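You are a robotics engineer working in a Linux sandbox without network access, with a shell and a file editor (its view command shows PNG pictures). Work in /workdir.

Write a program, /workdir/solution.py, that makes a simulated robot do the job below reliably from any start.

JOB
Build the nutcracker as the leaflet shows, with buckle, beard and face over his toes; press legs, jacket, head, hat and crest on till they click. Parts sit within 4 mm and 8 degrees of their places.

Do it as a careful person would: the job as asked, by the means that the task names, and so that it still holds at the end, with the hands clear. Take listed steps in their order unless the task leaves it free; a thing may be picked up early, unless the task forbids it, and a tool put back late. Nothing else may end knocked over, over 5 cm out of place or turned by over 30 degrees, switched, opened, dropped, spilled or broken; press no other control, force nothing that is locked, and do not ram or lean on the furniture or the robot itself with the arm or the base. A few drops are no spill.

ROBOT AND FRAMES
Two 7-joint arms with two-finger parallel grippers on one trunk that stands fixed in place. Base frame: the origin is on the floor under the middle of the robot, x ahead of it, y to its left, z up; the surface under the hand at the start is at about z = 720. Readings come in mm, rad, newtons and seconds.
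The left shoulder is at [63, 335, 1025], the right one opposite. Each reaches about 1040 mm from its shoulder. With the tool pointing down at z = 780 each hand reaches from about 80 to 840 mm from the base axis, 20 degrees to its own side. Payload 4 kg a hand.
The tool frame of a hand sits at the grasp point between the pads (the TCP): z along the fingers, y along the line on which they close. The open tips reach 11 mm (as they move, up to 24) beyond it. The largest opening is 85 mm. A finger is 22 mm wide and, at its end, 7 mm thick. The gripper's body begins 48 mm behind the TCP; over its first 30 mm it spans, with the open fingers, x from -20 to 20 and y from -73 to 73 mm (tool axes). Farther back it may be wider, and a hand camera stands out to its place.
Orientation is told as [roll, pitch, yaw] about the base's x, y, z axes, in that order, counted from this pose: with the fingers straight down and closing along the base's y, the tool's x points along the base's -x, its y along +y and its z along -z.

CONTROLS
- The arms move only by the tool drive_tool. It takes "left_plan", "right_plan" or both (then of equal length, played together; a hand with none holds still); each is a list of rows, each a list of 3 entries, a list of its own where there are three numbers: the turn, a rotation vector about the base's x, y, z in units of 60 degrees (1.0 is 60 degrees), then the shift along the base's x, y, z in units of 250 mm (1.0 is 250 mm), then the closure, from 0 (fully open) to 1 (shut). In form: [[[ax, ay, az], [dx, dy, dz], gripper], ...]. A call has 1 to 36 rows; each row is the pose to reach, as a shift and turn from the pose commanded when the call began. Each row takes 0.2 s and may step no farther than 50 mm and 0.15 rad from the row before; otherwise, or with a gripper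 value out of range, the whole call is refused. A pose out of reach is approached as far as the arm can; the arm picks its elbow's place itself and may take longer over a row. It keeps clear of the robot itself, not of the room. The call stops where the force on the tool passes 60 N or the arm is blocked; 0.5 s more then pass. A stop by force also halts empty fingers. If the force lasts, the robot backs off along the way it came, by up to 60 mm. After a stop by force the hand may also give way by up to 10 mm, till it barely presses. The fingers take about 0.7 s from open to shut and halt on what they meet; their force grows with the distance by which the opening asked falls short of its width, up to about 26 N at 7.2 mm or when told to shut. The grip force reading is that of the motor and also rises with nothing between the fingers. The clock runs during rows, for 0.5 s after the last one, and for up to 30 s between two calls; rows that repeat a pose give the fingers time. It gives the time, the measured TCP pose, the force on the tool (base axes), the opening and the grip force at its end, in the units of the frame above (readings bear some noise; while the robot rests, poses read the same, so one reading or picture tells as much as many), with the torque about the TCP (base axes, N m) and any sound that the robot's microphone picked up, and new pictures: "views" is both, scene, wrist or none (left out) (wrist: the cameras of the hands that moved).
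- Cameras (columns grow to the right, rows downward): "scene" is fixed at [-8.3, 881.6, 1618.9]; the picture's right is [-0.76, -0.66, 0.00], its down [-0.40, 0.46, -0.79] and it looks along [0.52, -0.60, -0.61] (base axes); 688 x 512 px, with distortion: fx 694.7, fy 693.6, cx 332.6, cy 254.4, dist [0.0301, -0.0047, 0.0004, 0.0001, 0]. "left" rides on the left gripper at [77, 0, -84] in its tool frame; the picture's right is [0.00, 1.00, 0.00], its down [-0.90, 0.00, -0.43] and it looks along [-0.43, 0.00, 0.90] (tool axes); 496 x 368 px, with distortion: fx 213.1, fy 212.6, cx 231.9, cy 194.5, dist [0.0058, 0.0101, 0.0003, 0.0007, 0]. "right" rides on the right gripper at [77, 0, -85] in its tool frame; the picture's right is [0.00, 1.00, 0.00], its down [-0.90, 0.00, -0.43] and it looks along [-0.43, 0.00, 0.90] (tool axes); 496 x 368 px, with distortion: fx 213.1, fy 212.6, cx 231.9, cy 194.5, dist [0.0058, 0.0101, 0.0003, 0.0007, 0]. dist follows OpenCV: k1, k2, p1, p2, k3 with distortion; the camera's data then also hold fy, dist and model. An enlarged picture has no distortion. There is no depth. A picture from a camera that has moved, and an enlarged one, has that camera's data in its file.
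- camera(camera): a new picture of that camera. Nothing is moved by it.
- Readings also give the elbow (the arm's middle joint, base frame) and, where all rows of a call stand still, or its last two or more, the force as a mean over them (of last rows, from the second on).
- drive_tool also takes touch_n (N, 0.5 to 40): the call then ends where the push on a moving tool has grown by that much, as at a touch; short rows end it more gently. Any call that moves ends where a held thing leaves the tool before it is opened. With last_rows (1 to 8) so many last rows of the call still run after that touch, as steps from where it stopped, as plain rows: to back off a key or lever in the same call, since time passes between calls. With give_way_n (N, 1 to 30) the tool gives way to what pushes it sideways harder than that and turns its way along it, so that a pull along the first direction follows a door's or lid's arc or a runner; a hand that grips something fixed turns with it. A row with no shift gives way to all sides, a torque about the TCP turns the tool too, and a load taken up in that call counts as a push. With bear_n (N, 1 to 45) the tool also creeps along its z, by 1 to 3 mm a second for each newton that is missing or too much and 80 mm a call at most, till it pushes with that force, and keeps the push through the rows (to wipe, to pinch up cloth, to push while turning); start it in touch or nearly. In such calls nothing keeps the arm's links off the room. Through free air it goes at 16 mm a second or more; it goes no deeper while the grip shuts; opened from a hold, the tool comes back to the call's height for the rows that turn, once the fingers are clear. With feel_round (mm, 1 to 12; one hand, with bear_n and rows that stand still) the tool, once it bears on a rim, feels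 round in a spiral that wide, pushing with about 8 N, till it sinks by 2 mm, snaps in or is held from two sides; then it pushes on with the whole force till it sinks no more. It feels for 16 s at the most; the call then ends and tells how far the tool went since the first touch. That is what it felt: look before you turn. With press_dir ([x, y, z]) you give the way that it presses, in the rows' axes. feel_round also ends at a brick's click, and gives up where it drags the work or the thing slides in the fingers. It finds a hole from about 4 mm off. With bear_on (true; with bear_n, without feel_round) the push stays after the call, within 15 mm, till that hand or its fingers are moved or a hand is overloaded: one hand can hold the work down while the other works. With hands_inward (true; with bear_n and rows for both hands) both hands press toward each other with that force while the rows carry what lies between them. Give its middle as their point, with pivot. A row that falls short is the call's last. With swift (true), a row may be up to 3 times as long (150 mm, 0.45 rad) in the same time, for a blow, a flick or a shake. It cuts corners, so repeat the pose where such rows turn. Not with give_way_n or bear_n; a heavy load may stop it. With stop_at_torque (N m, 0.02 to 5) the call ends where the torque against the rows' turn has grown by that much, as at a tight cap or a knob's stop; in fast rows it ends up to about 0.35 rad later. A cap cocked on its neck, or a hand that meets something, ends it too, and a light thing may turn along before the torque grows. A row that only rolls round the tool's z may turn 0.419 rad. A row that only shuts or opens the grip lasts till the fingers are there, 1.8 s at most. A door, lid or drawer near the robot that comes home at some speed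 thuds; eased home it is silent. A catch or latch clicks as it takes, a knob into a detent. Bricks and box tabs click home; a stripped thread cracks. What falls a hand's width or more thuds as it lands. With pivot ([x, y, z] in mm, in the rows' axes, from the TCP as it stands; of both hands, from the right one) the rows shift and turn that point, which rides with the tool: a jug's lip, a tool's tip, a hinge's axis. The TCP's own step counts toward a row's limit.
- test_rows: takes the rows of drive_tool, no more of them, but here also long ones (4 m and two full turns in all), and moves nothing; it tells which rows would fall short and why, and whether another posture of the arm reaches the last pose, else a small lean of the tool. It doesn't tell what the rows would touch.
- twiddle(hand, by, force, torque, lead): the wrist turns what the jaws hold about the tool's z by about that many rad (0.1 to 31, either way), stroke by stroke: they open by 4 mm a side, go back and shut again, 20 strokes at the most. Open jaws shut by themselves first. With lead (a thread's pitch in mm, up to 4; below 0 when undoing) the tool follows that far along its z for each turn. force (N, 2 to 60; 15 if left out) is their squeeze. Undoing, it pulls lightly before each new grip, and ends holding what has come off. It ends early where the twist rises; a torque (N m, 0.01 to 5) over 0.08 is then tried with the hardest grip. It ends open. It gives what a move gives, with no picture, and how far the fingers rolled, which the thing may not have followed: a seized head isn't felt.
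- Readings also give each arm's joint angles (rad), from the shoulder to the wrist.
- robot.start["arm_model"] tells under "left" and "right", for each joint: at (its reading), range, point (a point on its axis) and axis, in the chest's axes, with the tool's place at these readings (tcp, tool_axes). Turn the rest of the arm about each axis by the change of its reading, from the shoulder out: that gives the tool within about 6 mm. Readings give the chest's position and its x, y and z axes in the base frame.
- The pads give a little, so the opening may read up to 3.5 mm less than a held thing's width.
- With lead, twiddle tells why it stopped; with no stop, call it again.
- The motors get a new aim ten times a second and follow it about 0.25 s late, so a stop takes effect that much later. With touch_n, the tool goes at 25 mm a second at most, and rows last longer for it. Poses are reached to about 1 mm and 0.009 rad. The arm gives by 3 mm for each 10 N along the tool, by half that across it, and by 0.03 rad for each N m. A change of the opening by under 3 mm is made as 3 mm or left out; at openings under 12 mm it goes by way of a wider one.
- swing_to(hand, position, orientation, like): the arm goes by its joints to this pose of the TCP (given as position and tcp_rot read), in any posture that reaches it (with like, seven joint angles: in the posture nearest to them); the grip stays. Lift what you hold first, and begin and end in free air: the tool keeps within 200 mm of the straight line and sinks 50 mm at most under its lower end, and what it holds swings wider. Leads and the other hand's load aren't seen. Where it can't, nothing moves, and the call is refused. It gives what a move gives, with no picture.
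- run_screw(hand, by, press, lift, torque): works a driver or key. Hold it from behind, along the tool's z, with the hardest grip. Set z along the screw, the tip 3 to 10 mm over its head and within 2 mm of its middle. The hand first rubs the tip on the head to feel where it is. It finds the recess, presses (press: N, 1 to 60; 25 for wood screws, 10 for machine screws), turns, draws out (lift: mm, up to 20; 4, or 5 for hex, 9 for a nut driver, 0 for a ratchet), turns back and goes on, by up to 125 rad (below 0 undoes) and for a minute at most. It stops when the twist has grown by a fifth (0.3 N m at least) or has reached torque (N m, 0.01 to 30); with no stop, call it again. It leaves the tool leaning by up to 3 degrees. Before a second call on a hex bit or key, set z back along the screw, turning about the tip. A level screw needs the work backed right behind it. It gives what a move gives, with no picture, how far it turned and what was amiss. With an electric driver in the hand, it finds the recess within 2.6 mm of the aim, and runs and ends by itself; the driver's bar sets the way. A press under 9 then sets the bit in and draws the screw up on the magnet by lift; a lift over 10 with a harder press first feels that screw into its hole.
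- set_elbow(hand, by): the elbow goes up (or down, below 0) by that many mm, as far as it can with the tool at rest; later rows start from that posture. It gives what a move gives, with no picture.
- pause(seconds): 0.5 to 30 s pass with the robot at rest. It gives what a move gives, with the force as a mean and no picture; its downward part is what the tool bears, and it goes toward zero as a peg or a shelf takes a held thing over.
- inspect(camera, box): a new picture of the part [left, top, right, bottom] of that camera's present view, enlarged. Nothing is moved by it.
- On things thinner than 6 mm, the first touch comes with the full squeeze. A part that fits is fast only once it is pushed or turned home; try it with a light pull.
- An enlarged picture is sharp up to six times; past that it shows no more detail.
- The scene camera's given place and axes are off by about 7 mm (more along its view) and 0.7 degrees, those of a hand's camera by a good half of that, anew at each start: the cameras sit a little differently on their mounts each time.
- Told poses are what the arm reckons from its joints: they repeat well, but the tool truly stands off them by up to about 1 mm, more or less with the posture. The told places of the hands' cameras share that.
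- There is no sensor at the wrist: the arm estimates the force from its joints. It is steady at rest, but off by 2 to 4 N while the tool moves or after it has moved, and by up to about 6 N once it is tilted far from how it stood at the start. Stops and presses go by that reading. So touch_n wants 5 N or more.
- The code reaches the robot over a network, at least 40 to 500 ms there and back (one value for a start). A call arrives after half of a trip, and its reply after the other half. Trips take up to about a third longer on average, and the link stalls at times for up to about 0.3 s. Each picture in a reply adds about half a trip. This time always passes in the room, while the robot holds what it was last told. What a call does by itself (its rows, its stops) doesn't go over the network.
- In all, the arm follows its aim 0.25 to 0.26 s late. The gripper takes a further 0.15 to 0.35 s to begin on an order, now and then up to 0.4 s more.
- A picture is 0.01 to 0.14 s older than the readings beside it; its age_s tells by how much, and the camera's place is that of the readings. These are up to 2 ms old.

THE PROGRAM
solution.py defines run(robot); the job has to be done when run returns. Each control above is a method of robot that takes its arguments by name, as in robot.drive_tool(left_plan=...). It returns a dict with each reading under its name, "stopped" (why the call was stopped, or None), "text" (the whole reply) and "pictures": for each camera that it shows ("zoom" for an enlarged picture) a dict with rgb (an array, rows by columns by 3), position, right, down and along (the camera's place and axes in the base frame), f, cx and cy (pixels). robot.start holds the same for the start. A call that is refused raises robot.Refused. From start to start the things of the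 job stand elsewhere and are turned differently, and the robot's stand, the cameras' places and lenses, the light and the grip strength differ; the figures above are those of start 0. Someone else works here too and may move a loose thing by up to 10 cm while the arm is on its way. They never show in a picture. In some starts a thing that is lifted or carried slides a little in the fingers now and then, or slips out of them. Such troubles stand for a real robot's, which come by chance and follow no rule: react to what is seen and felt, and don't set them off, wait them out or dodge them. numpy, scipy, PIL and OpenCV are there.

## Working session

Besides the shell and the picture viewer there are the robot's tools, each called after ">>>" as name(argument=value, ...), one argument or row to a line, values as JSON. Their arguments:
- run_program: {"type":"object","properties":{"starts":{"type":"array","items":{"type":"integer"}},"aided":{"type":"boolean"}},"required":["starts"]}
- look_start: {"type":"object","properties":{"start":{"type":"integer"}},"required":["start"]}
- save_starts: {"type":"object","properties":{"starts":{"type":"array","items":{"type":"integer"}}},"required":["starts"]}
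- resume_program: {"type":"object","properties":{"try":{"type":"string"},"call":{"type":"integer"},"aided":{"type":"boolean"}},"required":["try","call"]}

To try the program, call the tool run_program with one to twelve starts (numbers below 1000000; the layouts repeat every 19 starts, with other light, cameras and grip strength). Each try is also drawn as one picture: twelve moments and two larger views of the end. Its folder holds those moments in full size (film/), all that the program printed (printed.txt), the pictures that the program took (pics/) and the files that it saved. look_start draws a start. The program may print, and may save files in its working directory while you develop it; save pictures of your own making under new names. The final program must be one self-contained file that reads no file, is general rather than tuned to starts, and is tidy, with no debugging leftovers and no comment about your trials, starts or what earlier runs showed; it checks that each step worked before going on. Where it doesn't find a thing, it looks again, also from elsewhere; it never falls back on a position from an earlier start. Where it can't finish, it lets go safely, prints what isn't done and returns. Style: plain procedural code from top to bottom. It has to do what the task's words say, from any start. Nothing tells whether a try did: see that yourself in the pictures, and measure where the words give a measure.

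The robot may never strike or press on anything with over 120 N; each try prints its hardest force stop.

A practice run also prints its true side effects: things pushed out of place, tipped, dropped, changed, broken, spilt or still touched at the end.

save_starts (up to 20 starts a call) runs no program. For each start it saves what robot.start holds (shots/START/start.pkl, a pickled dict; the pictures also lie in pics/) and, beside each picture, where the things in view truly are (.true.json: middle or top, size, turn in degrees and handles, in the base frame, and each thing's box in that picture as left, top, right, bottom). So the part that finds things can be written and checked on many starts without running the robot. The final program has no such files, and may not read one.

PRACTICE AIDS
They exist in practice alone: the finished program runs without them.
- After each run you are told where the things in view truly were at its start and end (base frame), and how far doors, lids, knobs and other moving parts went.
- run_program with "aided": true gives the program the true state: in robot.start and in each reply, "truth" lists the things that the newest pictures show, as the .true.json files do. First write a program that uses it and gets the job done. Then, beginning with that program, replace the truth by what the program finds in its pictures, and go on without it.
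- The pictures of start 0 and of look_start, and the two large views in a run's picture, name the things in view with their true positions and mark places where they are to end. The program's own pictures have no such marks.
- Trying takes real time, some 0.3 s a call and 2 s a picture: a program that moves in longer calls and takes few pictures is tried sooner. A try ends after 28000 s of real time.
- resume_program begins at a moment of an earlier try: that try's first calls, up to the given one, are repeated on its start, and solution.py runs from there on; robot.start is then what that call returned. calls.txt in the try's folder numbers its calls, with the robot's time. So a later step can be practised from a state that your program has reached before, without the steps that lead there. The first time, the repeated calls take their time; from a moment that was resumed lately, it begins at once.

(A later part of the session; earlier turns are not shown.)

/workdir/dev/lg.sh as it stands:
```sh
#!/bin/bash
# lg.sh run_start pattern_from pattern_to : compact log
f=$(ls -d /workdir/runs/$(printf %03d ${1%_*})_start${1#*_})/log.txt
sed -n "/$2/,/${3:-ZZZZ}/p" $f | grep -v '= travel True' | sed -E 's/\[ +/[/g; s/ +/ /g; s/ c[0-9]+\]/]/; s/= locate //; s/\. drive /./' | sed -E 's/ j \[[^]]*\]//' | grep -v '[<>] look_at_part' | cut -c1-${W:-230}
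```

```bash
cd /workdir && cat src/f_steps.py
```

```text
# ---------------------------------------------------------------- the steps of the leaflet

LEG_PLACES = [shift(14.5, 0, 24), shift(-14.5, 0, 24)]
ARM_PLACES = [shift(32.8, 0, 189), shift(-32.8, 0, 189) @ turn('z', 180)]
STEPS = {       # part: its places on the plinth, what carries it, how far it slides on, whether it clicks
    'leg 1': (LEG_PLACES, ['plinth'], 13, True),
    'leg 2': (LEG_PLACES, ['plinth'], 13, True),
    'skirt': ([shift(0, 0, 92)], ['leg 1', 'leg 2'], 11, False),
    'belt': ([shift(0, 0, 120)], ['skirt'], 23, False),
    'jacket': ([shift(0, 0, 131)], ['skirt', 'belt'], 12, True),
    'arm 1': (ARM_PLACES, ['jacket'], 12.5, False),
    'arm 2': (ARM_PLACES, ['jacket'], 12.5, False),
    'head': ([shift(0, 0, 197)], ['jacket'], 11, True),
    'hat': ([shift(0, 0, 239)], ['head'], 11, True),
    'crest': ([shift(0, 0, 279)], ['hat'], 9, True),
    'staff': ([shift(-47, -28, 6.5)], ['plinth'], 17.5, False),
}


def hover(name):
    """How far above its place a part is held before it goes on."""
    return STEPS[name][2] + (20 if name == 'staff' else 7)


def backed_off(hand, pose, rise=0):
    """The two poses by which the open hand comes to this one or leaves it, the farther first."""
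    away = unit(rise * UP - pose[:3, 2])
    return within_reach(hand, shift(65 * away) @ pose), shift(28 * away) @ pose


def draw_back(hand):
    """Takes the open hand away from a part: back along its fingers, or upward where that leaves more room."""
    now, cloud = tool(hand), obstacles()
    ways = [backed_off(hand, now, rise) for rise in (0, 0.5, 1.5, 10)]
    ways = [np.array([*between(now, near, step=7), *between(near, far, step=19), far]) for far, near in ways]
    drive(hand, max(ways, key=lambda poses: clearance(hand, poses[:6], hand.opening, cloud).clip(max=6).sum().round()))


def let_go(hand, rest):
    """Opens the fingers, leaving the part at this pose."""
    JOB.poses[hand.load], hand.load = rest, None
    fingers(hand, opening_for(hand.width))
    draw_back(hand)


def find_again(hand, name, left_at):
    """Waits for a part to come to rest, then looks where it had been, and all over if it isn't there."""
    JOB.fallen.add(name)
    JOB.reply = JOB.robot.pause(seconds=2)
    if apart(left_at, JOB.poses[name])[0] > 150 or not look_at_part(hand, name, True):
        JOB.poses[name] = shift(*left_at[:2, 3], JOB.table)
        search_for(name)


def lose(hand):
    name, hand.load = hand.load, None
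    print(f'The {name} slipped out of the {hand.name} hand.')
    fingers(hand, 85)
    find_again(hand, name, tool(hand) @ hand.hold)


def take(name, move):
    """Grips the part and lifts it. Returns early, to have the move planned anew, where things aren't as planned."""
    hand, model = move.hand, model_of(name)
    middle = shift(model.middle * UP)
    grip, planned = move.grip, move.start
    grasp, JOB.poses[name] = planned @ grip, planned
    hand.opening = opening_for(move.width)
    if faceless(name, apply(grip, hand.mount[:3, 3])) and stand_to_see(hand, name, planned, [(0, -1, 1.2)]):
        if not look_at_part(hand, name, True):
            return search_for(name)
    far, near = backed_off(hand, grasp)
    if not travel(hand, far, then=[near, grasp, shift(28 * UP) @ grasp]):
        return JOB.shunned.append((hand, grasp))
    if not look_at_part(hand, name, True):
        return search_for(name)
    moved, swung = apart(JOB.poses[name] @ middle, planned @ middle)
    grasp = JOB.poses[name] @ grip
    if moved > 8 or swung > 8 or np.isinf(tightness(hand, grasp, move.width, obstacles(name)) + effort(hand, grasp)):
        return
    seen, near = JOB.poses[name], backed_off(hand, grasp)[1]
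    if (drive(hand, [*between(tool(hand), near, step=5), *between(near, grasp, step=4), grasp], touch_n=10)
            and look_at_part(hand, name, False) and apart(JOB.poses[name] @ middle, seen @ middle)[0] < 3):
        settle(hand, JOB.poses[name] @ grip)
        if move.width - 7 < fingers(hand, 0) < move.width + 4:
            return lift(hand, name, grip, move.lean)
        fingers(hand, opening_for(move.width))
    JOB.shunned.append((hand, grasp))
    drive(hand, [*between(tool(hand), near, step=10), *between(near, far), far])


def lift(hand, name, grip, lean):
    hand.load, hand.width = name, float(reading(hand, 'finger_gap'))
    hand.hold = inverse(tool(hand)) @ JOB.poses[name]
    hand.hold[1, 3] = inverse(grip)[1, 3] + (hand.hold[1, :3] - inverse(grip)[1, :3]) @ -grip[:3, 3]
    slide(hand, shift(28 * UP) @ tool(hand), step=6)
    if not look_at_load(hand, lean) and not still_held(hand):
        lose(hand)


def holds_steady(hand):
    """Measures the held part anew. Tells whether it sits about as before; puts it aside if it can't be made out."""
    before = hand.hold
    if look_at_load(hand):
        return max(apart(hand.hold, before)) < 4
    start_over(hand)
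    return False


def lower(hand, rest):
    """Lowers the held part till it touches, and leaves it there."""
    touch_down(hand, shift(-1.5 * UP) @ rest @ inverse(hand.hold))
    if still_held(hand):
        let_go(hand, rest)


def put_aside(hand):
    """Lays the held part on a free spot, turned as it is or, the staff, flat. Tells whether the hand is rid of it."""
    held, model = tool(hand) @ hand.hold, model_of(hand.load)
    if hand.load == 'staff' and held[2, 2] > 0.7:
        held = min(held @ turn('y', 90), held @ turn('y', -90), key=lambda pose: (pose @ inverse(hand.hold))[2, 2])
    underneath = np.r_[apply(held, model.middle)[:2], apply(held, model.corners)[:, 2].min()]
    cloud = obstacles(hand.load)
    for yaw, spot in product((0, 45, -45, 90, -90, 135, -135, 180), free_spots(hand.load, cloud)):
        rest = shift(spot) @ turn('z', yaw) @ shift(-underneath) @ held
        pose = rest @ inverse(hand.hold)
        if (hand.load and effort(hand, pose) + tightness(hand, shift(20 * UP) @ pose, hand.width, cloud) < 9
                and travel(hand, shift(40 * UP) @ pose, then=[pose])):
            lower(hand, rest)
    return hand.load is None


def start_over(hand):
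    """Puts the held part aside and finds it there, so that it can be taken anew. Tells whether it did."""
    name = hand.load
    if not still_held(hand) or not put_aside(hand):
        return False
    left_at = JOB.poses[name]
    under = shift(*apply(left_at, model_of(name).middle * UP)[:2], JOB.table)
    JOB.poses[name] = under @ max(resting_poses(name), key=lambda pose: np.sum(pose[:3, :3] * left_at[:3, :3] * [1, 1, 9]))
    find_again(hand, name, left_at)
    return True


def set_down(hand, rest):
    """Puts the held part down on the table, to be taken anew."""
    pose = rest @ inverse(hand.hold)
    if not travel(hand, shift(25 * UP) @ pose, then=[pose]):
        JOB.shunned.append((hand, pose))
    elif holds_steady(hand):
        slide(hand, shift(10 * UP) @ rest @ inverse(hand.hold))
        lower(hand, rest)


def lookout(hand, above, carriers):
    """A pose near this one above the carriers from which the camera sees their top well."""
    points = np.vstack([apply(JOB.poses[name], model_of(name).skin[::10]) for name in carriers])
    target = above @ hand.hold
    points = points[np.argsort(norm(points - target[:3, 3]))[:80]]
    aside = unit(above[:3, 0] * [1, 1, 0] + 1e-3 * above[:3, 2])
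    poses = [within_reach(hand, shift(up * UP - across * aside) @ above @ shift(0, 0, -back))
             for up in (18, 40, 65, 90) for across in (0, 35, 70) for back in (0, 50)]
    rooms = clearance(hand, np.array(poses), hand.width, obstacles(hand.load), True)
    costs = []
    for pose, room in zip(poses, rooms):
        hand.lens.pose = pose @ hand.mount
        eye = hand.lens.pose[:3, 3]
        others = [name for name in JOB.poses if name != hand.load]
        covered = hidden(blockers(hand, pose, points.mean(0), 30, others), points, eye) | ~in_picture(hand.lens, points)
        steep = unit(eye - points.mean(0))[2]
        costs.append(3 * covered.mean() + norm(eye - points.mean(0)) / 250 - steep + apart(pose, above)[0] / 400
                     + 10 * (room < (1 if pose is poses[0] else 12)) + 10 * (not in_reach(posture(hand, pose))))
    return poses[np.argmin(costs)] if min(costs) < 9 else above


def measure_figure(hand, place, carriers):
    """Measures the figure, then the parts that carry this place. Gives the place's pose, or None if they have gone."""
    plinth, whole = JOB.poses['plinth'], with_riders('plinth', JOB.placed)
    part = merged([(model_of(name), JOB.placed.get(name, np.eye(4))) for name in carriers])
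    view = snap(hand, apply(plinth, part.corners), 25, without=['plinth', *JOB.placed])
    guesses = [plinth @ turn('z', yaw) for yaw in (0, -3, 3, -6, 6)]
    fit = locate(whole, view, guesses, (9, 9, 0), 1.5, (4, 4, 0.7, 0.15, 0.15, 2), keep=3)
    if fit.quality < LIKELY:
        return None
    set_pose('plinth', fit.pose)
    view.blockers = blockers(hand, tool(hand), apply(fit.pose, part.middle), 40, carriers)
    return refine(part, fit.pose, view, np.eye(3), np.array([0.7, 0.7, 0.4, 0.3, 0.3, 1]), 1.2) @ place


def find_tip(hand, top):
    """Rests the staff on the plinth beside its hole, to learn just where its tip is under the fingers."""
    sides = np.array([tool(hand) @ shift(0, side, 0) for side in (8, -8)])
    rooms = [clearance(hand, shift(-down * UP) @ sides, hand.width, obstacles('staff')) for down in (0, 20)]
    slide(hand, sides[np.minimum(*rooms).argmax()])
    touch_down(hand, shift(-32 * UP) @ tool(hand))
    held = tool(hand) @ hand.hold
    foot = look_at_tip(hand, np.r_[held[:2, 3], top])
    lean = np.cross(held[:3, 2], unit(apply(held, 80 * UP) - foot))
    hand.hold = inverse(tool(hand)) @ frame(spin(lean) @ held[:3, :3], foot)
    slide(hand, shift(5 * UP) @ tool(hand))


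def put_on(hand, name, place):
    """Slides the held part onto its place, presses it home and lets go. Gives 'on', 'blocked' or None."""
    _, carriers, depth, clicks = STEPS[name]
    seat = JOB.poses['plinth'] @ place @ inverse(hand.hold)
    rise = shift(hover(name) * UP)
    if not travel(hand, lookout(hand, rise @ seat, carriers), then=[rise @ seat, seat]):
        return JOB.shunned.append((hand, seat))
    if not holds_steady(hand):
        return None
    target = measure_figure(hand, place, carriers)
    if target is None:
        JOB.shunned.append((hand, seat))
        return search_for('plinth')
    seat = target @ inverse(hand.hold)
    if not travel(hand, rise @ seat, then=[seat]):
        return JOB.shunned.append((hand, seat))
    if not holds_steady(hand):
        return None
    if name == 'staff':
        find_tip(hand, target[2, 3] + depth)
    seat = target @ inverse(hand.hold)
    mouth = apply(hand.hold, np.array([-13.3, 0, -12]) if kind_of(name) == 'arm' else np.zeros(3))
    settle(hand, shift((depth + 4) * UP) @ seat, mouth)

    def to_go():
        return tool(hand)[2, 3] - seat[2, 3]

    JOB.clicked = False
    touch_down(hand, shift(-(to_go() + 1) * UP) @ tool(hand))
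    if name == 'staff' and to_go() > depth - 3:
        press(hand, 9, [tool(hand)] * 2, feel_round=4)
    if to_go() > 2:
        start = tool(hand)
        wiggle = [shift(1.5 * np.cos(a), 1.5 * np.sin(a), 0) @ about(apply(start, mouth), turn('z', 4 * np.sin(a / 2))) @ start
                  for a in np.arange(1, 13) * np.pi / 3]
        press(hand, 9, wiggle + [start] * 2)
    if not still_held(hand):
        return None
    if to_go() > min(depth - 4, 8) and not JOB.clicked:
        slide(hand, rise @ seat, step=6)
        return 'blocked'
    for force in (22, 32) if clicks else ():
        if not JOB.clicked and to_go() > -4:
            press(hand, force, [tool(hand)] * 8)
    let_go(hand, target)
    return 'on'


def push_down(name, force):
    """Presses on the top of a part with shut fingers."""
    spot = apply(JOB.poses[name], np.array([-8 * (kind_of(name) == 'arm'), 0, model_of(name).corners[:, 2].max()]))
    poses = np.array([shift(spot) @ turn('z', heading) @ turn('y', -tilt) @ turn('z', roll) @ DOWN @ shift(0, 0, -tip(0))
                      for heading, tilt in [(0, 0), *product((-45, 0, 45), (10, 20))] for roll in range(0, 360, 15)])
    cloud = obstacles(name)
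    options = [(cost, hand, pose) for hand in HANDS.values() for cost, pose in zip(
        effort(hand, poses) + 30 * (1 + poses[:, 2, 2]) + 9 * ramp(clearance(hand, poses, 0, cloud), 6, 2), poses)]
    for cost, hand, pose in sorted(options, key=lambda option: option[0])[:6]:
        if cost < 9:
            fingers(hand, 0)
            if travel(hand, shift(15 * UP) @ pose, then=[pose]):
                touch_down(hand, shift(-3 * UP) @ pose)
                press(hand, force, [tool(hand)] * 8)
                slide(hand, within_reach(hand, shift(35 * UP) @ pose), step=10)
                fingers(hand, 85)
                return hand


def make_sure(hand, name, place):
    """Looks at a part that has been let go, and presses on it till it is home. Tells whether it is."""
    clicks, wanted = STEPS[name][3], JOB.poses['plinth'] @ place
    for force in (25, 35, 45, 0) if clicks else (10, 15, 0):
        seen = look_at_place(hand, name, wanted)
        JOB.poses[name] = seen.pose if seen else wanted
        if not seen or not force or name in ('belt', 'staff') or (JOB.clicked if clicks else seen.high < 1.8):
            break
        hand = push_down(name, force) or hand
    right = bool(seen) and seen.right
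    if clicks and JOB.clicked != right:
        print(f'The {name} has clicked on but seems out of place.' if JOB.clicked else f'The {name} gave no click.')
    return right or (clicks and JOB.clicked)


def fit_part(name):
    """Takes the part to its place, by as many moves and tries as that needs."""
    places = [place for place in STEPS[name][0] if all(apart(place, taken)[0] > 1 for taken in JOB.placed.values())]
    options = [(place, copy) for place in places for copy in turned_copies(name, place)]
    JOB.shunned, JOB.cramped, blocks = [], False, 0
    for _ in range(30):
        hand = next((hand for hand in HANDS.values() if hand.load), None)
        if hand and not still_held(hand):
            lose(hand)
            continue
        move = plan(name, [JOB.poses['plinth'] @ copy for _, copy in options], hand)
        if move is None:
            if JOB.cramped and hand and start_over(hand):
                continue
            if JOB.cramped and not JOB.shunned:
                raise GiveUp(f'no grip takes the {name} to its place')
            JOB.shunned, JOB.cramped = [], True
        elif hand is None:
            take(name, move)
        elif move.goal is None:
            set_down(hand, move.end)
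        else:
            place, copy = options[move.goal]
            outcome = put_on(hand, name, copy)
            place = place @ turn('y', HANG * (kind_of(name) == 'arm'))
            blocks += outcome == 'blocked'
            if outcome == 'blocked' and name == 'skirt':
                hand.hold = hand.hold @ turn('z', 90)       # its two holes can't be seen from above
            if outcome == 'blocked' and blocks % 3 == 0:
                start_over(hand)
            if outcome == 'on' and make_sure(hand, name, place):
                JOB.placed[name] = place
                JOB.poses[name] = JOB.poses['plinth'] @ place
                return
    raise GiveUp(f'the {name} would not go on')


def get_bearings():
    survey(['leaflet', 'board', 'plinth'])
    JOB.table = np.mean([calibrate(hand) for hand in list(HANDS.values())[::-1]])
    survey(['leaflet', 'board', *LOOSE])
    JOB.top = table_top()


def look_over():
    """The parts that a last look doesn't find in their places; the crest stands for all that is under it."""
    hands = sorted(HANDS.values(), key=lambda hand: norm(reading(hand, 'position') - JOB.poses['plinth'][:3, 3]))
    return [name for name in ('crest', 'arm 1', 'arm 2')
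            if not any((seen := look_at_place(hand, name, JOB.poses[name])) and seen.right for hand in hands)]


def run(robot):
    begin(robot)
    try:
        get_bearings()
        for name in STEPS:
            fit_part(name)
        amiss = look_over()
        print(f'All parts are on, but these seem out of place: {", ".join(amiss)}.' if amiss else 'The nutcracker is built.')
    except (GiveUp, robot.Refused) as reason:
        print(f'Stopped: {reason}. Not done: {", ".join(name for name in STEPS if name not in JOB.placed) or "the last look"}.')
    for hand in sorted(HANDS.values(), key=lambda hand: hand.load is None):
        try:
            if hand.load and still_held(hand) and not put_aside(hand):
                print(f'There is no safe place to leave the {hand.load}.')
            park(hand)
        except (GiveUp, robot.Refused) as reason:
            print(f'Stopped: {reason}.')
```

```bash
cd /workdir && python3 dev/an.py 34; python3 dev/an.py 35; W=170 dev/lg.sh 34_116 'fit_part staff' | head -70
```

```text
034_start114 head:STOP noroute noload unsteady slip search staff:noplan noplace
034_start115 init:search jacket:STOP noroute noload unsteady slip search noplan short noroute test+ swing staff:test feel blocked feel blocked feel blocked feel blocked noplan+ feel blocked feel blocked feel short blocked STOP short slip search test+++ feel blocked feel blocked feel blocked feel blocked feel blocked feel blocked feel blocked STOP noplace search bump
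034_start116 head:unsteady hat:STOP noroute slip search staff:STOP
034_start117 staff:noplace
034_start118 jacket:STOP noroute slip search+ STOP noroute noload unsteady slip search
034_start119 belt:search+
034_start120 init:search staff:noplan noroute noplan
034_start123 staff:noplace
034_start124 arm1:unsteady staff:feel blocked noplan feel blocked STOP
034_start125 init:search skirt:blocked belt:blocked head:test
034_start129 head:search
034_start132 skirt:blocked staff:noplace
035_start115 arm1:STOP noroute slip search swing STOP noroute slip search hat:search+
035_start119 jacket:search
[352 t534] > fit_part staff
[352 t534] = plan staff left w8.8 lean0 tilt 76 at [620.8 278.7 829.3] goal 8 end [705. -31. 727.3][0. 0. -93.3]
[352 t534] > take staff
[352 t534] > park right
[354 t534] .r 10 [429.7 -599.2 999.8] F [0.6 0.6 1.2] gap 33.1 
[356 t561] .l 16 [593.8 221.1 845. ] F [-1.8 -0.5 5.4] gap 22.8 
[357 t565] f121 p101 board q0.89 e0.94 c0.78 n3 [693. 276.7 719.8][0.1 -0.1 -70.9] ERR [-0.1 0.7 -0.4] yaw -1 tilt 0/0
[358 t565] f122 p102 staff q0.86 e0.80 c0.96 n3 [625.6 289.9 724.2][0.2 1.3 67.2] ERR [-1.3 -3.5 -0.3] yaw 0 tilt 1/0
[359 t565] .l 16 {'touch_n': 10} [620.4 279. 829.8] F [-1.9 -3.5 3.3] gap 22.8 
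[360 t570] f123 p103 staff q0.85 e0.85 c0.84 n3 [626.9 292.7 724.4][0.1 0.7 63.7] ERR [-0.6 -1.4 -0.1] yaw -0 tilt 1/0
[361 t570] .l 1 [620.2 279.2 830. ] F [-1.2 -3.5 3.5] gap 8.8 
[362 t571] .l 6 [619.7 278.9 857.8] F [-1.5 -2.7 2.1] gap 8.8 
[362 t573] = look_at_load True hold [-97.4 0. -43.8]zyz[0.1 76. 0.4]
[362 t573] = plan staff left w8.8 lean0 tilt 76 at [706.1 -12.1 832.5] goal 8 end [705. -31. 727.3][0. 0. -93.3]
[362 t573] > put_on left staff
[364 t573] .l 22 [669.2 156. 889.9] F [0.2 0.4 0.1] gap 8.8 
[365 t579] .l 21 [709.6 36.8 899.9] F [0.3 0.8 1.4] gap 8.8 
[365 t584] > holds_steady left
[365 t584] = look_at_load True hold [-97.4 0. -43.8]zyz[0.1 76. 0.4]
[365 t584] < holds_steady True
[366 t584] f124 p104 plinth+ q0.83 e0.79 c0.88 n5 [650.4 -29.4 719.7][-0.1 0.2 141.7] ERR [1.3 1.6 0.2] yaw 1 tilt 0/0
[366 t584] = measure_figure [703.9 -37.4 726.2][0.1 0.2 -99.5]
[368 t584] .l 9 [706.4 -19.8 868.9] F [-1.1 0.4 -1.1] gap 8.8 
[368 t588] > holds_steady left
[368 t588] = look_at_load True hold [-97.4 0. -43.8]zyz[0.1 76. 0.4]
[368 t588] < holds_steady True
[369 t588] .l 2 [714.4 -20.7 868.8] F [-2. 1.7 -0.6] gap 8.8 
[370 t589] .l 14 {'touch_n': 7.5} [714.6 -20. 849.1] F [-0.3 0.5 1. ] gap 8.8 ["stopped in row 12 (left hand): the force on the tool changed by as much as was asked; the 
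[371 t592] f125 p105 tip q0.73 e0.62 c0.93 n1 [713.1 -34.9 743.7][0. 0. -99.9] 
[371 t592] = look_at_tip p105 [713.1 -34.9 743.7] exp [711.7 -38.4 743.7] d [1.4 3.4 0. ]
[372 t592] .l 2 [714.9 -20.4 853.9] F [-0.6 0.7 -0.6] gap 8.8 
[373 t594] .l 2 [707. -18.1 852.3] F [-1.9 0.4 0.5] gap 8.8 
[374 t594] .l 10 {'touch_n': 7.5} [706.7 -18.4 848.3] F [-1.6 0.2 0.5] gap 8.8 ["stopped in row 6 (left hand): the force on the tool changed by as much as was asked; the 
[375 t596] .l 2 {'bear_n': 9, 'feel_round': 4} [703.5 -19.6 830.8] F [-0.3 2.4 1.8] gap 8.8 ['the left tool went since the first touch: [-3.3, -1.7, -17.5]', 'stopped in 
[376 t604] .l 1 [703.6 -19.7 830.5] F [-0.6 2.1 0.7] gap 22.4 
[377 t606] .l 7 [713.2 44.1 842.9] F [-1.2 0.8 -0.2] gap 22.4 
[377 t608] < put_on on
[377 t608] > make_sure left staff
[378 t608] f126 p106 staff q0.54 e0.40 c0.82 n1 [703.4 -35.8 726.5][-0.2 -0.3 141.7] ERR [2.6 1.7 -1. ] yaw -0 tilt 0/2
[378 t608] f127 p106 staff q0.84 e0.86 c0.81 n1 [705.1 -34. 726.1][-1.7 1.2 143.7] ERR [1.2 3. -1.5] yaw -0 tilt 2/2
[378 t608] = look_at_place [705.1 -34. 726.1][-1.7 1.1 141.7] high -0.1 right True
[378 t608] < make_sure True
[379 t608] f128 p107 crest q0.00 e0.00 c0.00 n1 [650.4 -29.4 998.7][0. 0. 141.7] ERR [1.4 1.6 -0.2] yaw -0 tilt 0/0
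[379 t608] f129 p107 crest q0.00 e0.00 c0.00 n1 [650.4 -29.4 1002.7][0. 0. 141.7] ERR [1.4 1.6 3.8] yaw -0 tilt 0/0
[381 t608] .l 12 [604.6 23.9 1085. ] F [0.8 0.7 -0.8] gap 22.4 
[382 t612] f130 p108 crest q0.85 e0.80 c0.94 n1 [649.3 -29.8 999.5][0.4 0.8 141.6] ERR [0.2 1.4 0.7] yaw -0 tilt 1/0
[382 t612] f131 p108 crest q0.85 e0.79 c0.94 n1 [649.2 -29.5 999.8][0.4 0.8 141.7] ERR [0.1 1.7 1. ] yaw -0 tilt 1/0
[382 t612] = look_at_place [649.3 -29.8 999.5][0.4 0.8 141.6] high 0.8 right True
[383 t612] f132 p109 arm q0.94 e0.95 c0.93 n1 [676.1 -50.3 909.8][0.4 2.8 -38.6] ERR [1.9 2. 1. ] yaw 0 tilt 3/4
[383 t612] = look_at_place [676.1 -50.3 909.8][0.4 2.8 -38.6] high 1.1 right True
[385 t612] .l 11 [585.5 70.7 967.1] F [0.7 0.3 -1.8] gap 22.4 
[386 t616] f133 p110 arm q0.84 e0.79 c0.92 n1 [622.7 -8.1 909.5][-0.4 5.9 140.7] ERR [1.6 0.8 0.8] yaw -0 tilt 6/4
[386 t616] f134 p110 arm q0.84 e0.79 c0.91 n1 [621.1 -6.7 910. ][-0.5 2.9 140.3] ERR [-1.3 3.4 1.2] yaw -1 tilt 3/4
[386 t616] = look_at_place [622.7 -8.1 909.5][-0.4 5.9 140.7] high 1.0 right True
The nutcracker is built.
[386 t616] > park left
[388 t616] .l 9 [458. 503.7 994.3] F [0.3 -0.5 -0.9] gap 22.4 
[389 t620] .l 4 [429.9 599.3 1000.1] F [1.2 0.7 0.2] gap 22.4 
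[389 t621] > park right
[391 t621] .r 3 [430. -600. 1000.1] F [0.4 0.5 0.1] gap 33.1 
```

>>> run_program(
  starts=[200,201,202,203,204,205,206,207,208,209,210,211],
  aided=true,
)

```text
start 200: the program ran to its end; ended at 935 s after 549 calls; force stops 0; side effects: none; picture: runs/036_start200/film.png
truly, at the start (base frame, mm): nutcracker plinth middle [646.0, 93.0, 738.0], turned 68.0 degrees; coat skirt middle [570.0, -130.0, 746.0], turned -141.0 degrees; buckled belt middle [691.0, 488.0, 746.0], turned -92.0 degrees; sleeved arm middle [759.0, 409.0, 795.0], turned -92.0 degrees; sleeved arm middle [762.0, 472.0, 795.0], turned 88.0 degrees; parade staff middle [632.0, 485.0, 810.0], turned -92.0 degrees; booted leg middle [598.0, 386.0, 780.0], turned -92.0 degrees; booted leg middle [658.0, 384.0, 780.0], turned -92.0 degrees; braided jacket middle [874.0, -242.0, 747.0], turned -126.0 degrees; painted head middle [668.0, -250.0, 746.0], turned -44.0 degrees; tall hat middle [681.0, -75.0, 744.0], turned 28.0 degrees; hat crest middle [806.0, -181.0, 729.0], turned 100.0 degrees; nutcracker leaflet middle [869.0, 78.0, 853.0], turned -91.0 degrees; nutcracker parts board middle [686.0, 443.0, 775.0], turned -92.0 degrees
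truly, at the end (base frame, mm): nutcracker plinth middle [646.0, 93.0, 738.0], turned 68.0 degrees; coat skirt middle [646.0, 93.0, 838.0], turned -113.0 degrees; buckled belt middle [647.0, 92.0, 846.0], turned 67.0 degrees; sleeved arm middle [634.0, 64.0, 874.0], turned -113.0 degrees; sleeved arm middle [659.0, 122.0, 874.0], turned 67.0 degrees; parade staff middle [654.0, 39.0, 812.0], turned 37.0 degrees; booted leg middle [652.0, 106.0, 784.0], turned 157.0 degrees; booted leg middle [640.0, 79.0, 784.0], turned 83.0 degrees; braided jacket middle [642.0, 95.0, 890.0], turned 67.0 degrees; painted head middle [650.0, 92.0, 944.0], turned 67.0 degrees; tall hat middle [647.0, 93.0, 984.0], turned -56.0 degrees; hat crest middle [647.0, 93.0, 1014.0], turned -81.0 degrees; nutcracker parts board middle [686.0, 443.0, 775.0], turned -92.0 degrees
The nutcracker is built.

start 201: the program ran to its end; ended at 669 s after 429 calls; force stops 0; side effects: none; picture: runs/036_start201/film.png
truly, at the start (base frame, mm): nutcracker plinth middle [651.0, 182.0, 738.0], turned -96.0 degrees; coat skirt middle [702.0, 21.0, 746.0], turned -63.0 degrees; buckled belt middle [667.0, 515.0, 746.0], turned -78.0 degrees; sleeved arm middle [753.0, 455.0, 795.0], turned -78.0 degrees; sleeved arm middle [740.0, 517.0, 795.0], turned 102.0 degrees; parade staff middle [611.0, 498.0, 810.0], turned -78.0 degrees; booted leg middle [602.0, 394.0, 780.0], turned -78.0 degrees; booted leg middle [661.0, 406.0, 780.0], turned -78.0 degrees; braided jacket middle [587.0, -72.0, 747.0], turned 69.0 degrees; painted head middle [671.0, -228.0, 746.0], turned -58.0 degrees; tall hat middle [836.0, -210.0, 744.0], turned -105.0 degrees; hat crest middle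 [717.0, -82.0, 729.0], turned 27.0 degrees; nutcracker parts board middle [673.0, 470.0, 775.0], turned -78.0 degrees
truly, at the end (base frame, mm): nutcracker plinth middle [652.0, 182.0, 738.0], turned -96.0 degrees; coat skirt middle [652.0, 182.0, 838.0], turned 83.0 degrees; buckled belt middle [651.0, 182.0, 846.0], turned -96.0 degrees; sleeved arm middle [647.0, 150.0, 874.0], turned -99.0 degrees; sleeved arm middle [656.0, 213.0, 874.0], turned 81.0 degrees; parade staff middle [628.0, 231.0, 812.0], turned -55.0 degrees; booted leg middle [650.0, 167.0, 784.0], turned -142.0 degrees; booted leg middle [653.0, 196.0, 784.0], turned 70.0 degrees; braided jacket middle [656.0, 181.0, 890.0], turned -99.0 degrees; painted head middle [648.0, 182.0, 944.0], turned -101.0 degrees; tall hat middle [652.0, 182.0, 984.0], turned -144.0 degrees; hat crest middle [652.0, 182.0, 1013.0], turned -89.0 degrees; nutcracker parts board middle [674.0, 469.0, 775.0], turned -78.0 degrees
The nutcracker is built.

start 202: the program ran to its end; ended at 706 s after 460 calls; force stops 0; side effects: none; picture: runs/036_start202/film.png
truly, at the start (base frame, mm): nutcracker plinth middle [664.0, 26.0, 738.0], turned -81.0 degrees; coat skirt middle [615.0, 196.0, 746.0], turned -77.0 degrees; buckled belt middle [692.0, 429.0, 746.0], turned -82.0 degrees; sleeved arm middle [774.0, 363.0, 795.0], turned -82.0 degrees; sleeved arm middle [765.0, 426.0, 795.0], turned 98.0 degrees; parade staff middle [635.0, 416.0, 810.0], turned -82.0 degrees; booted leg middle [619.0, 312.0, 780.0], turned -82.0 degrees; booted leg middle [679.0, 321.0, 780.0], turned -82.0 degrees; braided jacket middle [718.0, -390.0, 747.0], turned -139.0 degrees; painted head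 middle [662.0, -160.0, 746.0], turned 75.0 degrees; tall hat middle [808.0, -234.0, 744.0], turned 14.0 degrees; hat crest middle [825.0, -320.0, 729.0], turned 174.0 degrees; nutcracker leaflet middle [866.0, 30.0, 853.0], turned -91.0 degrees; nutcracker parts board middle [695.0, 384.0, 775.0], turned -82.0 degrees
truly, at the end (base frame, mm): nutcracker plinth middle [664.0, 26.0, 738.0], turned -81.0 degrees; coat skirt middle [664.0, 26.0, 838.0], turned -83.0 degrees; buckled belt middle [663.0, 26.0, 846.0], turned -83.0 degrees; sleeved arm middle [668.0, -5.0, 874.0], turned -83.0 degrees; sleeved arm middle [660.0, 58.0, 874.0], turned 97.0 degrees; parade staff middle [631.0, 69.0, 813.0], turned -67.0 degrees; booted leg middle [666.0, 12.0, 784.0], turned -128.0 degrees; booted leg middle [662.0, 40.0, 784.0], turned -112.0 degrees; braided jacket middle [669.0, 27.0, 890.0], turned -83.0 degrees; painted head middle [661.0, 26.0, 944.0], turned -83.0 degrees; tall hat middle [664.0, 26.0, 984.0], turned -38.0 degrees; hat crest middle [664.0, 26.0, 1013.0], turned 146.0 degrees; nutcracker parts board middle [695.0, 384.0, 775.0], turned -82.0 degrees
The nutcracker is built.

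start 203: the program ran to its end; ended at 686 s after 402 calls; force stops 0; side effects: none; picture: runs/036_start203/film.png
truly, at the start (base frame, mm): nutcracker plinth middle [654.0, 76.0, 738.0], turned 41.0 degrees; coat skirt middle [723.0, -174.0, 746.0], turned -2.0 degrees; buckled belt middle [699.0, 403.0, 746.0], turned -81.0 degrees; sleeved arm middle [781.0, 338.0, 795.0], turned -81.0 degrees; sleeved arm middle [771.0, 401.0, 795.0], turned 99.0 degrees; parade staff middle [642.0, 389.0, 810.0], turned -81.0 degrees; booted leg middle [627.0, 286.0, 780.0], turned -81.0 degrees; booted leg middle [686.0, 295.0, 780.0], turned -81.0 degrees; braided jacket middle [629.0, -111.0, 747.0], turned -122.0 degrees; painted head middle [601.0, -353.0, 746.0], turned 139.0 degrees; tall hat middle [630.0, -204.0, 744.0], turned -115.0 degrees; hat crest middle [768.0, -290.0, 729.0], turned 163.0 degrees; nutcracker parts board middle [702.0, 358.0, 775.0], turned -81.0 degrees
truly, at the end (base frame, mm): nutcracker plinth middle [654.0, 76.0, 738.0], turned 41.0 degrees; coat skirt middle [654.0, 75.0, 838.0], turned 40.0 degrees; buckled belt middle [655.0, 74.0, 846.0], turned 40.0 degrees; sleeved arm middle [678.0, 96.0, 874.0], turned 40.0 degrees; sleeved arm middle [630.0, 55.0, 874.0], turned -140.0 degrees; parade staff middle [637.0, 23.0, 812.0], turned -33.0 degrees; booted leg middle [643.0, 66.0, 784.0], turned -5.0 degrees; booted leg middle [665.0, 85.0, 784.0], turned -110.0 degrees; braided jacket middle [651.0, 79.0, 890.0], turned 40.0 degrees; painted head middle [657.0, 72.0, 944.0], turned 39.0 degrees; tall hat middle [654.0, 75.0, 984.0], turned -121.0 degrees
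The nutcracker is built.

start 204: the program ran to its end; ended at 683 s after 438 calls; force stops 0; side effects: none; picture: runs/036_start204/film.png
truly, at the start (base frame, mm): nutcracker plinth middle [646.0, 34.0, 738.0], turned -140.0 degrees; coat skirt middle [672.0, -127.0, 746.0], turned -20.0 degrees; buckled belt middle [713.0, 414.0, 746.0], turned -96.0 degrees; sleeved arm middle [776.0, 330.0, 795.0], turned -96.0 degrees; sleeved arm middle [782.0, 393.0, 795.0], turned 84.0 degrees; parade staff middle [654.0, 415.0, 810.0], turned -96.0 degrees; booted leg middle [613.0, 319.0, 780.0], turned -96.0 degrees; booted leg middle [673.0, 312.0, 780.0], turned -96.0 degrees; braided jacket middle [585.0, -245.0, 747.0], turned 96.0 degrees; painted head middle [643.0, -409.0, 746.0], turned 2.0 degrees; tall hat middle [897.0, -294.0, 744.0], turned -66.0 degrees; hat crest middle [737.0, -258.0, 729.0], turned 9.0 degrees; nutcracker parts board middle [704.0, 369.0, 775.0], turned -96.0 degrees; nutcracker leaflet middle [858.0, 22.0, 853.0], turned -94.0 degrees
truly, at the end (base frame, mm): nutcracker plinth middle [647.0, 34.0, 738.0], turned -140.0 degrees; coat skirt middle [646.0, 34.0, 838.0], turned -140.0 degrees; buckled belt middle [645.0, 35.0, 846.0], turned -138.0 degrees; sleeved arm middle [622.0, 13.0, 874.0], turned -140.0 degrees; sleeved arm middle [670.0, 54.0, 874.0], turned 40.0 degrees; parade staff middle [664.0, 86.0, 812.0], turned -95.0 degrees; booted leg middle [635.0, 25.0, 784.0], turned 161.0 degrees; booted leg middle [658.0, 43.0, 784.0], turned 54.0 degrees; braided jacket middle [649.0, 30.0, 890.0], turned -140.0 degrees; painted head middle [644.0, 36.0, 944.0], turned -140.0 degrees; tall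 hat middle [646.0, 34.0, 984.0], turned -87.0 degrees; hat crest middle [646.0, 34.0, 1013.0], turned -75.0 degrees
The head slipped out of the right hand.
The nutcracker is built.

start 205: the program ran to its end; ended at 270 s after 221 calls; force stops 0; side effects: none; picture: runs/036_start205/film.png
truly, at the start (base frame, mm): nutcracker plinth middle [627.0, 18.0, 738.0], turned -117.0 degrees; coat skirt middle [765.0, -437.0, 746.0], turned 30.0 degrees; buckled belt middle [786.0, 368.0, 746.0], turned -106.0 degrees; sleeved arm middle [833.0, 275.0, 795.0], turned -106.0 degrees; sleeved arm middle [851.0, 336.0, 795.0], turned 74.0 degrees; parade staff middle [728.0, 380.0, 810.0], turned -106.0 degrees; booted leg middle [672.0, 292.0, 780.0], turned -106.0 degrees; booted leg middle [729.0, 275.0, 780.0], turned -106.0 degrees; braided jacket middle [586.0, -237.0, 747.0], turned 119.0 degrees; painted head middle [683.0, -338.0, 746.0], turned -18.0 degrees; tall hat middle [634.0, -120.0, 744.0], turned -62.0 degrees; hat crest middle [704.0, -118.0, 729.0], turned -76.0 degrees; nutcracker parts board middle [770.0, 326.0, 775.0], turned -106.0 degrees; nutcracker leaflet middle [863.0, -21.0, 853.0], turned -92.0 degrees
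truly, at the end (base frame, mm): nutcracker plinth middle [627.0, 18.0, 738.0], turned -117.0 degrees; coat skirt middle [765.0, -437.0, 746.0], turned 30.0 degrees; buckled belt middle [786.0, 368.0, 746.0], turned -106.0 degrees; sleeved arm middle [833.0, 275.0, 795.0], turned -106.0 degrees; sleeved arm middle [851.0, 336.0, 795.0], turned 74.0 degrees; parade staff middle [728.0, 380.0, 810.0], turned -106.0 degrees; booted leg middle [620.0, 5.0, 784.0], turned 169.0 degrees; booted leg middle [665.0, 97.0, 747.0], turned -176.0 degrees; braided jacket middle [586.0, -237.0, 747.0], turned 119.0 degrees; painted head middle [683.0, -338.0, 746.0], turned -18.0 degrees; tall hat middle [634.0, -120.0, 744.0], turned -62.0 degrees; hat crest middle [704.0, -118.0, 729.0], turned -76.0 degrees
The leg 2 slipped out of the left hand.
Stopped: no grip takes the leg 2 to its place. Not done: leg 2, skirt, belt, jacket, arm 1, arm 2, head, hat, crest, staff.

start 206: the program ran to its end; ended at 651 s after 440 calls; force stops 0; side effects: none; picture: runs/036_start206/film.png
truly, at the start (base frame, mm): nutcracker plinth middle [636.0, 218.0, 738.0], turned -15.0 degrees; coat skirt middle [687.0, 82.0, 746.0], turned -117.0 degrees; buckled belt middle [715.0, 482.0, 746.0], turned -105.0 degrees; sleeved arm middle [764.0, 390.0, 795.0], turned -105.0 degrees; sleeved arm middle [780.0, 451.0, 795.0], turned 75.0 degrees; parade staff middle [657.0, 492.0, 810.0], turned -105.0 degrees; booted leg middle [602.0, 403.0, 780.0], turned -105.0 degrees; booted leg middle [661.0, 387.0, 780.0], turned -105.0 degrees; braided jacket middle [614.0, -361.0, 747.0], turned 96.0 degrees; painted head middle [637.0, -97.0, 746.0], turned -9.0 degrees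; tall hat middle [845.0, -217.0, 744.0], turned 76.0 degrees; hat crest middle [694.0, 7.0, 729.0], turned 164.0 degrees; nutcracker parts board middle [700.0, 439.0, 775.0], turned -105.0 degrees
truly, at the end (base frame, mm): nutcracker plinth middle [636.0, 218.0, 738.0], turned -15.0 degrees; coat skirt middle [637.0, 218.0, 838.0], turned 166.0 degrees; buckled belt middle [636.0, 217.0, 846.0], turned -13.0 degrees; sleeved arm middle [606.0, 226.0, 874.0], turned 166.0 degrees; sleeved arm middle [667.0, 211.0, 874.0], turned -14.0 degrees; parade staff middle [584.0, 203.0, 812.0], turned 14.0 degrees; booted leg middle [650.0, 214.0, 784.0], turned -89.0 degrees; booted leg middle [622.0, 222.0, 784.0], turned -137.0 degrees; braided jacket middle [638.0, 223.0, 890.0], turned -14.0 degrees; painted head middle [636.0, 215.0, 944.0], turned -13.0 degrees; tall hat middle [637.0, 218.0, 984.0], turned 48.0 degrees; hat crest middle [637.0, 218.0, 1013.0], turned 99.0 degrees; nutcracker parts board middle [700.0, 439.0, 775.0], turned -105.0 degrees
The nutcracker is built.

start 207: the program ran to its end; ended at 654 s after 403 calls; force stops 0; side effects: none; picture: runs/036_start207/film.png
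truly, at the start (base frame, mm): nutcracker plinth middle [632.0, 140.0, 738.0], turned -110.0 degrees; coat skirt middle [612.0, -113.0, 746.0], turned 102.0 degrees; buckled belt middle [671.0, 446.0, 746.0], turned -96.0 degrees; sleeved arm middle [734.0, 362.0, 795.0], turned -96.0 degrees; sleeved arm middle [740.0, 425.0, 795.0], turned 84.0 degrees; parade staff middle [612.0, 447.0, 810.0], turned -96.0 degrees; booted leg middle [571.0, 350.0, 780.0], turned -96.0 degrees; booted leg middle [631.0, 344.0, 780.0], turned -96.0 degrees; braided jacket middle [602.0, -208.0, 758.0], turned -107.0 degrees; painted head middle [725.0, -239.0, 746.0], turned 126.0 degrees; tall hat middle [841.0, -242.0, 744.0], turned -165.0 degrees; hat crest middle [799.0, -387.0, 729.0], turned -129.0 degrees; nutcracker parts board middle [662.0, 401.0, 775.0], turned -96.0 degrees; nutcracker leaflet middle [846.0, 39.0, 853.0], turned -96.0 degrees
truly, at the end (base frame, mm): nutcracker plinth middle [632.0, 140.0, 738.0], turned -110.0 degrees; coat skirt middle [632.0, 140.0, 838.0], turned -108.0 degrees; buckled belt middle [630.0, 141.0, 846.0], turned -108.0 degrees; sleeved arm middle [622.0, 110.0, 874.0], turned -108.0 degrees; sleeved arm middle [642.0, 170.0, 874.0], turned 72.0 degrees; parade staff middle [622.0, 194.0, 812.0], turned -79.0 degrees; booted leg middle [627.0, 127.0, 784.0], turned -170.0 degrees; booted leg middle [637.0, 154.0, 784.0], turned -125.0 degrees; braided jacket middle [636.0, 139.0, 890.0], turned -108.0 degrees; painted head middle [629.0, 141.0, 944.0], turned -107.0 degrees; tall hat middle [632.0, 140.0, 984.0], turned 148.0 degrees; hat crest middle [632.0, 140.0, 1013.0], turned 88.0 degrees; nutcracker parts board middle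 [662.0, 401.0, 775.0], turned -96.0 degrees
The nutcracker is built.

start 208: the program ran to its end; ended at 653 s after 402 calls; force stops 0; side effects: none; picture: runs/036_start208/film.png
truly, at the start (base frame, mm): nutcracker plinth middle [652.0, 159.0, 738.0], turned 163.0 degrees; coat skirt middle [620.0, -35.0, 746.0], turned -86.0 degrees; buckled belt middle [761.0, 472.0, 746.0], turned -87.0 degrees; sleeved arm middle [836.0, 399.0, 795.0], turned -87.0 degrees; sleeved arm middle [833.0, 462.0, 795.0], turned 93.0 degrees; parade staff middle [703.0, 463.0, 810.0], turned -87.0 degrees; booted leg middle [678.0, 362.0, 780.0], turned -87.0 degrees; booted leg middle [738.0, 365.0, 780.0], turned -87.0 degrees; braided jacket middle [606.0, -224.0, 747.0], turned 25.0 degrees; painted head middle [692.0, -378.0, 746.0], turned -19.0 degrees; tall hat middle [781.0, -247.0, 744.0], turned -37.0 degrees; hat crest middle [643.0, -142.0, 729.0], turned 25.0 degrees; nutcracker parts board middle [760.0, 426.0, 775.0], turned -87.0 degrees; nutcracker leaflet middle [858.0, 67.0, 853.0], turned -91.0 degrees
truly, at the end (base frame, mm): nutcracker plinth middle [652.0, 159.0, 738.0], turned 164.0 degrees; coat skirt middle [652.0, 159.0, 838.0], turned -15.0 degrees; buckled belt middle [653.0, 160.0, 846.0], turned 165.0 degrees; sleeved arm middle [622.0, 167.0, 874.0], turned 165.0 degrees; sleeved arm middle [683.0, 151.0, 874.0], turned -15.0 degrees; parade staff middle [705.0, 172.0, 813.0], turned -125.0 degrees; booted leg middle [638.0, 163.0, 784.0], turned 178.0 degrees; booted leg middle [666.0, 155.0, 784.0], turned -17.0 degrees; braided jacket middle [651.0, 154.0, 890.0], turned 165.0 degrees; painted head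 middle [653.0, 162.0, 944.0], turned 165.0 degrees; tall hat middle [652.0, 159.0, 984.0], turned -41.0 degrees; hat crest middle [652.0, 159.0, 1013.0], turned -65.0 degrees
The crest slipped out of the right hand.
The nutcracker is built.

start 209: the program ran to its end; ended at 684 s after 465 calls; force stops 0; side effects: none; picture: runs/036_start209/film.png
truly, at the start (base frame, mm): nutcracker plinth middle [642.0, 133.0, 738.0], turned 151.0 degrees; coat skirt middle [625.0, -17.0, 746.0], turned 1.0 degrees; buckled belt middle [693.0, 403.0, 746.0], turned -97.0 degrees; sleeved arm middle [754.0, 318.0, 795.0], turned -97.0 degrees; sleeved arm middle [762.0, 381.0, 795.0], turned 83.0 degrees; parade staff middle [634.0, 405.0, 810.0], turned -97.0 degrees; booted leg middle [592.0, 309.0, 780.0], turned -97.0 degrees; booted leg middle [652.0, 302.0, 780.0], turned -97.0 degrees; braided jacket middle [641.0, -351.0, 747.0], turned 136.0 degrees; painted head middle [761.0, -334.0, 746.0], turned -55.0 degrees; tall hat middle [676.0, -111.0, 744.0], turned 117.0 degrees; hat crest middle [584.0, -220.0, 729.0], turned -123.0 degrees; nutcracker parts board middle [684.0, 359.0, 775.0], turned -97.0 degrees
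truly, at the end (base frame, mm): nutcracker plinth middle [642.0, 133.0, 738.0], turned 151.0 degrees; coat skirt middle [642.0, 133.0, 838.0], turned -30.0 degrees; buckled belt middle [642.0, 134.0, 846.0], turned 150.0 degrees; sleeved arm middle [614.0, 149.0, 874.0], turned 150.0 degrees; sleeved arm middle [669.0, 117.0, 874.0], turned -30.0 degrees; parade staff middle [697.0, 134.0, 812.0], turned -117.0 degrees; booted leg middle [629.0, 140.0, 784.0], turned 166.0 degrees; booted leg middle [655.0, 126.0, 784.0], turned -28.0 degrees; braided jacket middle [639.0, 129.0, 890.0], turned 150.0 degrees; painted head middle [644.0, 136.0, 944.0], turned 150.0 degrees; tall hat middle [642.0, 133.0, 984.0], turned 27.0 degrees; hat crest middle [642.0, 133.0, 1014.0], turned 148.0 degrees; nutcracker parts board middle [684.0, 358.0, 775.0], turned -97.0 degrees
The crest slipped out of the right hand.
All parts are on, but these seem out of place: arm 2.

start 210: the program ran to its end; ended at 591 s after 394 calls; force stops 0; side effects: none; picture: runs/036_start210/film.png
truly, at the start (base frame, mm): nutcracker plinth middle [658.0, 146.0, 738.0], turned -90.0 degrees; coat skirt middle [694.0, -16.0, 746.0], turned 64.0 degrees; buckled belt middle [664.0, 490.0, 746.0], turned -83.0 degrees; sleeved arm middle [744.0, 423.0, 795.0], turned -83.0 degrees; sleeved arm middle [736.0, 486.0, 795.0], turned 97.0 degrees; parade staff middle [606.0, 478.0, 810.0], turned -83.0 degrees; booted leg middle [588.0, 375.0, 780.0], turned -83.0 degrees; booted leg middle [648.0, 383.0, 780.0], turned -83.0 degrees; braided jacket middle [875.0, -240.0, 747.0], turned -23.0 degrees; painted head middle [595.0, -302.0, 746.0], turned 147.0 degrees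; tall hat middle [594.0, -20.0, 744.0], turned 95.0 degrees; hat crest middle [759.0, -179.0, 729.0], turned -132.0 degrees; nutcracker parts board middle [665.0, 445.0, 775.0], turned -83.0 degrees
truly, at the end (base frame, mm): nutcracker plinth middle [658.0, 146.0, 738.0], turned -90.0 degrees; coat skirt middle [658.0, 146.0, 838.0], turned 91.0 degrees; buckled belt middle [656.0, 146.0, 846.0], turned -89.0 degrees; sleeved arm middle [657.0, 178.0, 874.0], turned 91.0 degrees; sleeved arm middle [658.0, 115.0, 874.0], turned -89.0 degrees; parade staff middle [630.0, 193.0, 812.0], turned -58.0 degrees; booted leg middle [658.0, 132.0, 784.0], turned -150.0 degrees; booted leg middle [658.0, 161.0, 784.0], turned 59.0 degrees; braided jacket middle [662.0, 146.0, 890.0], turned -89.0 degrees; painted head middle [654.0, 146.0, 944.0], turned -88.0 degrees; tall hat middle [658.0, 146.0, 984.0], turned 39.0 degrees; hat crest middle [658.0, 146.0, 1013.0], turned -90.0 degrees; nutcracker parts board middle [665.0, 445.0, 775.0], turned -83.0 degrees
The nutcracker is built.

start 211: the program ran to its end; ended at 593 s after 400 calls; force stops 0; side effects: none; picture: runs/036_start211/film.png
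truly, at the start (base frame, mm): nutcracker plinth middle [649.0, -31.0, 738.0], turned 141.0 degrees; coat skirt middle [670.0, -231.0, 746.0], turned 24.0 degrees; buckled belt middle [681.0, 320.0, 746.0], turned -70.0 degrees; sleeved arm middle [774.0, 272.0, 795.0], turned -70.0 degrees; sleeved arm middle [752.0, 331.0, 795.0], turned 110.0 degrees; parade staff middle [628.0, 295.0, 810.0], turned -70.0 degrees; booted leg middle [634.0, 191.0, 780.0], turned -70.0 degrees; booted leg middle [690.0, 211.0, 780.0], turned -70.0 degrees; braided jacket middle [791.0, -387.0, 747.0], turned 75.0 degrees; painted head middle [603.0, -345.0, 746.0], turned -59.0 degrees; tall hat middle [687.0, -443.0, 744.0], turned 168.0 degrees; hat crest middle [605.0, -466.0, 729.0], turned -8.0 degrees
truly, at the end (base frame, mm): nutcracker plinth middle [649.0, -31.0, 738.0], turned 141.0 degrees; coat skirt middle [649.0, -31.0, 838.0], turned -39.0 degrees; buckled belt middle [650.0, -30.0, 846.0], turned 141.0 degrees; sleeved arm middle [674.0, -51.0, 874.0], turned -40.0 degrees; sleeved arm middle [625.0, -11.0, 874.0], turned 140.0 degrees; parade staff middle [703.0, -39.0, 812.0], turned 125.0 degrees; booted leg middle [638.0, -22.0, 784.0], turned -115.0 degrees; booted leg middle [660.0, -40.0, 784.0], turned -71.0 degrees; braided jacket middle [646.0, -35.0, 890.0], turned 140.0 degrees; painted head middle [652.0, -28.0, 944.0], turned 140.0 degrees; tall hat middle [650.0, -31.0, 984.0], turned 142.0 degrees; hat crest middle [650.0, -31.0, 1014.0], turned -96.0 degrees
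The nutcracker is built.
```

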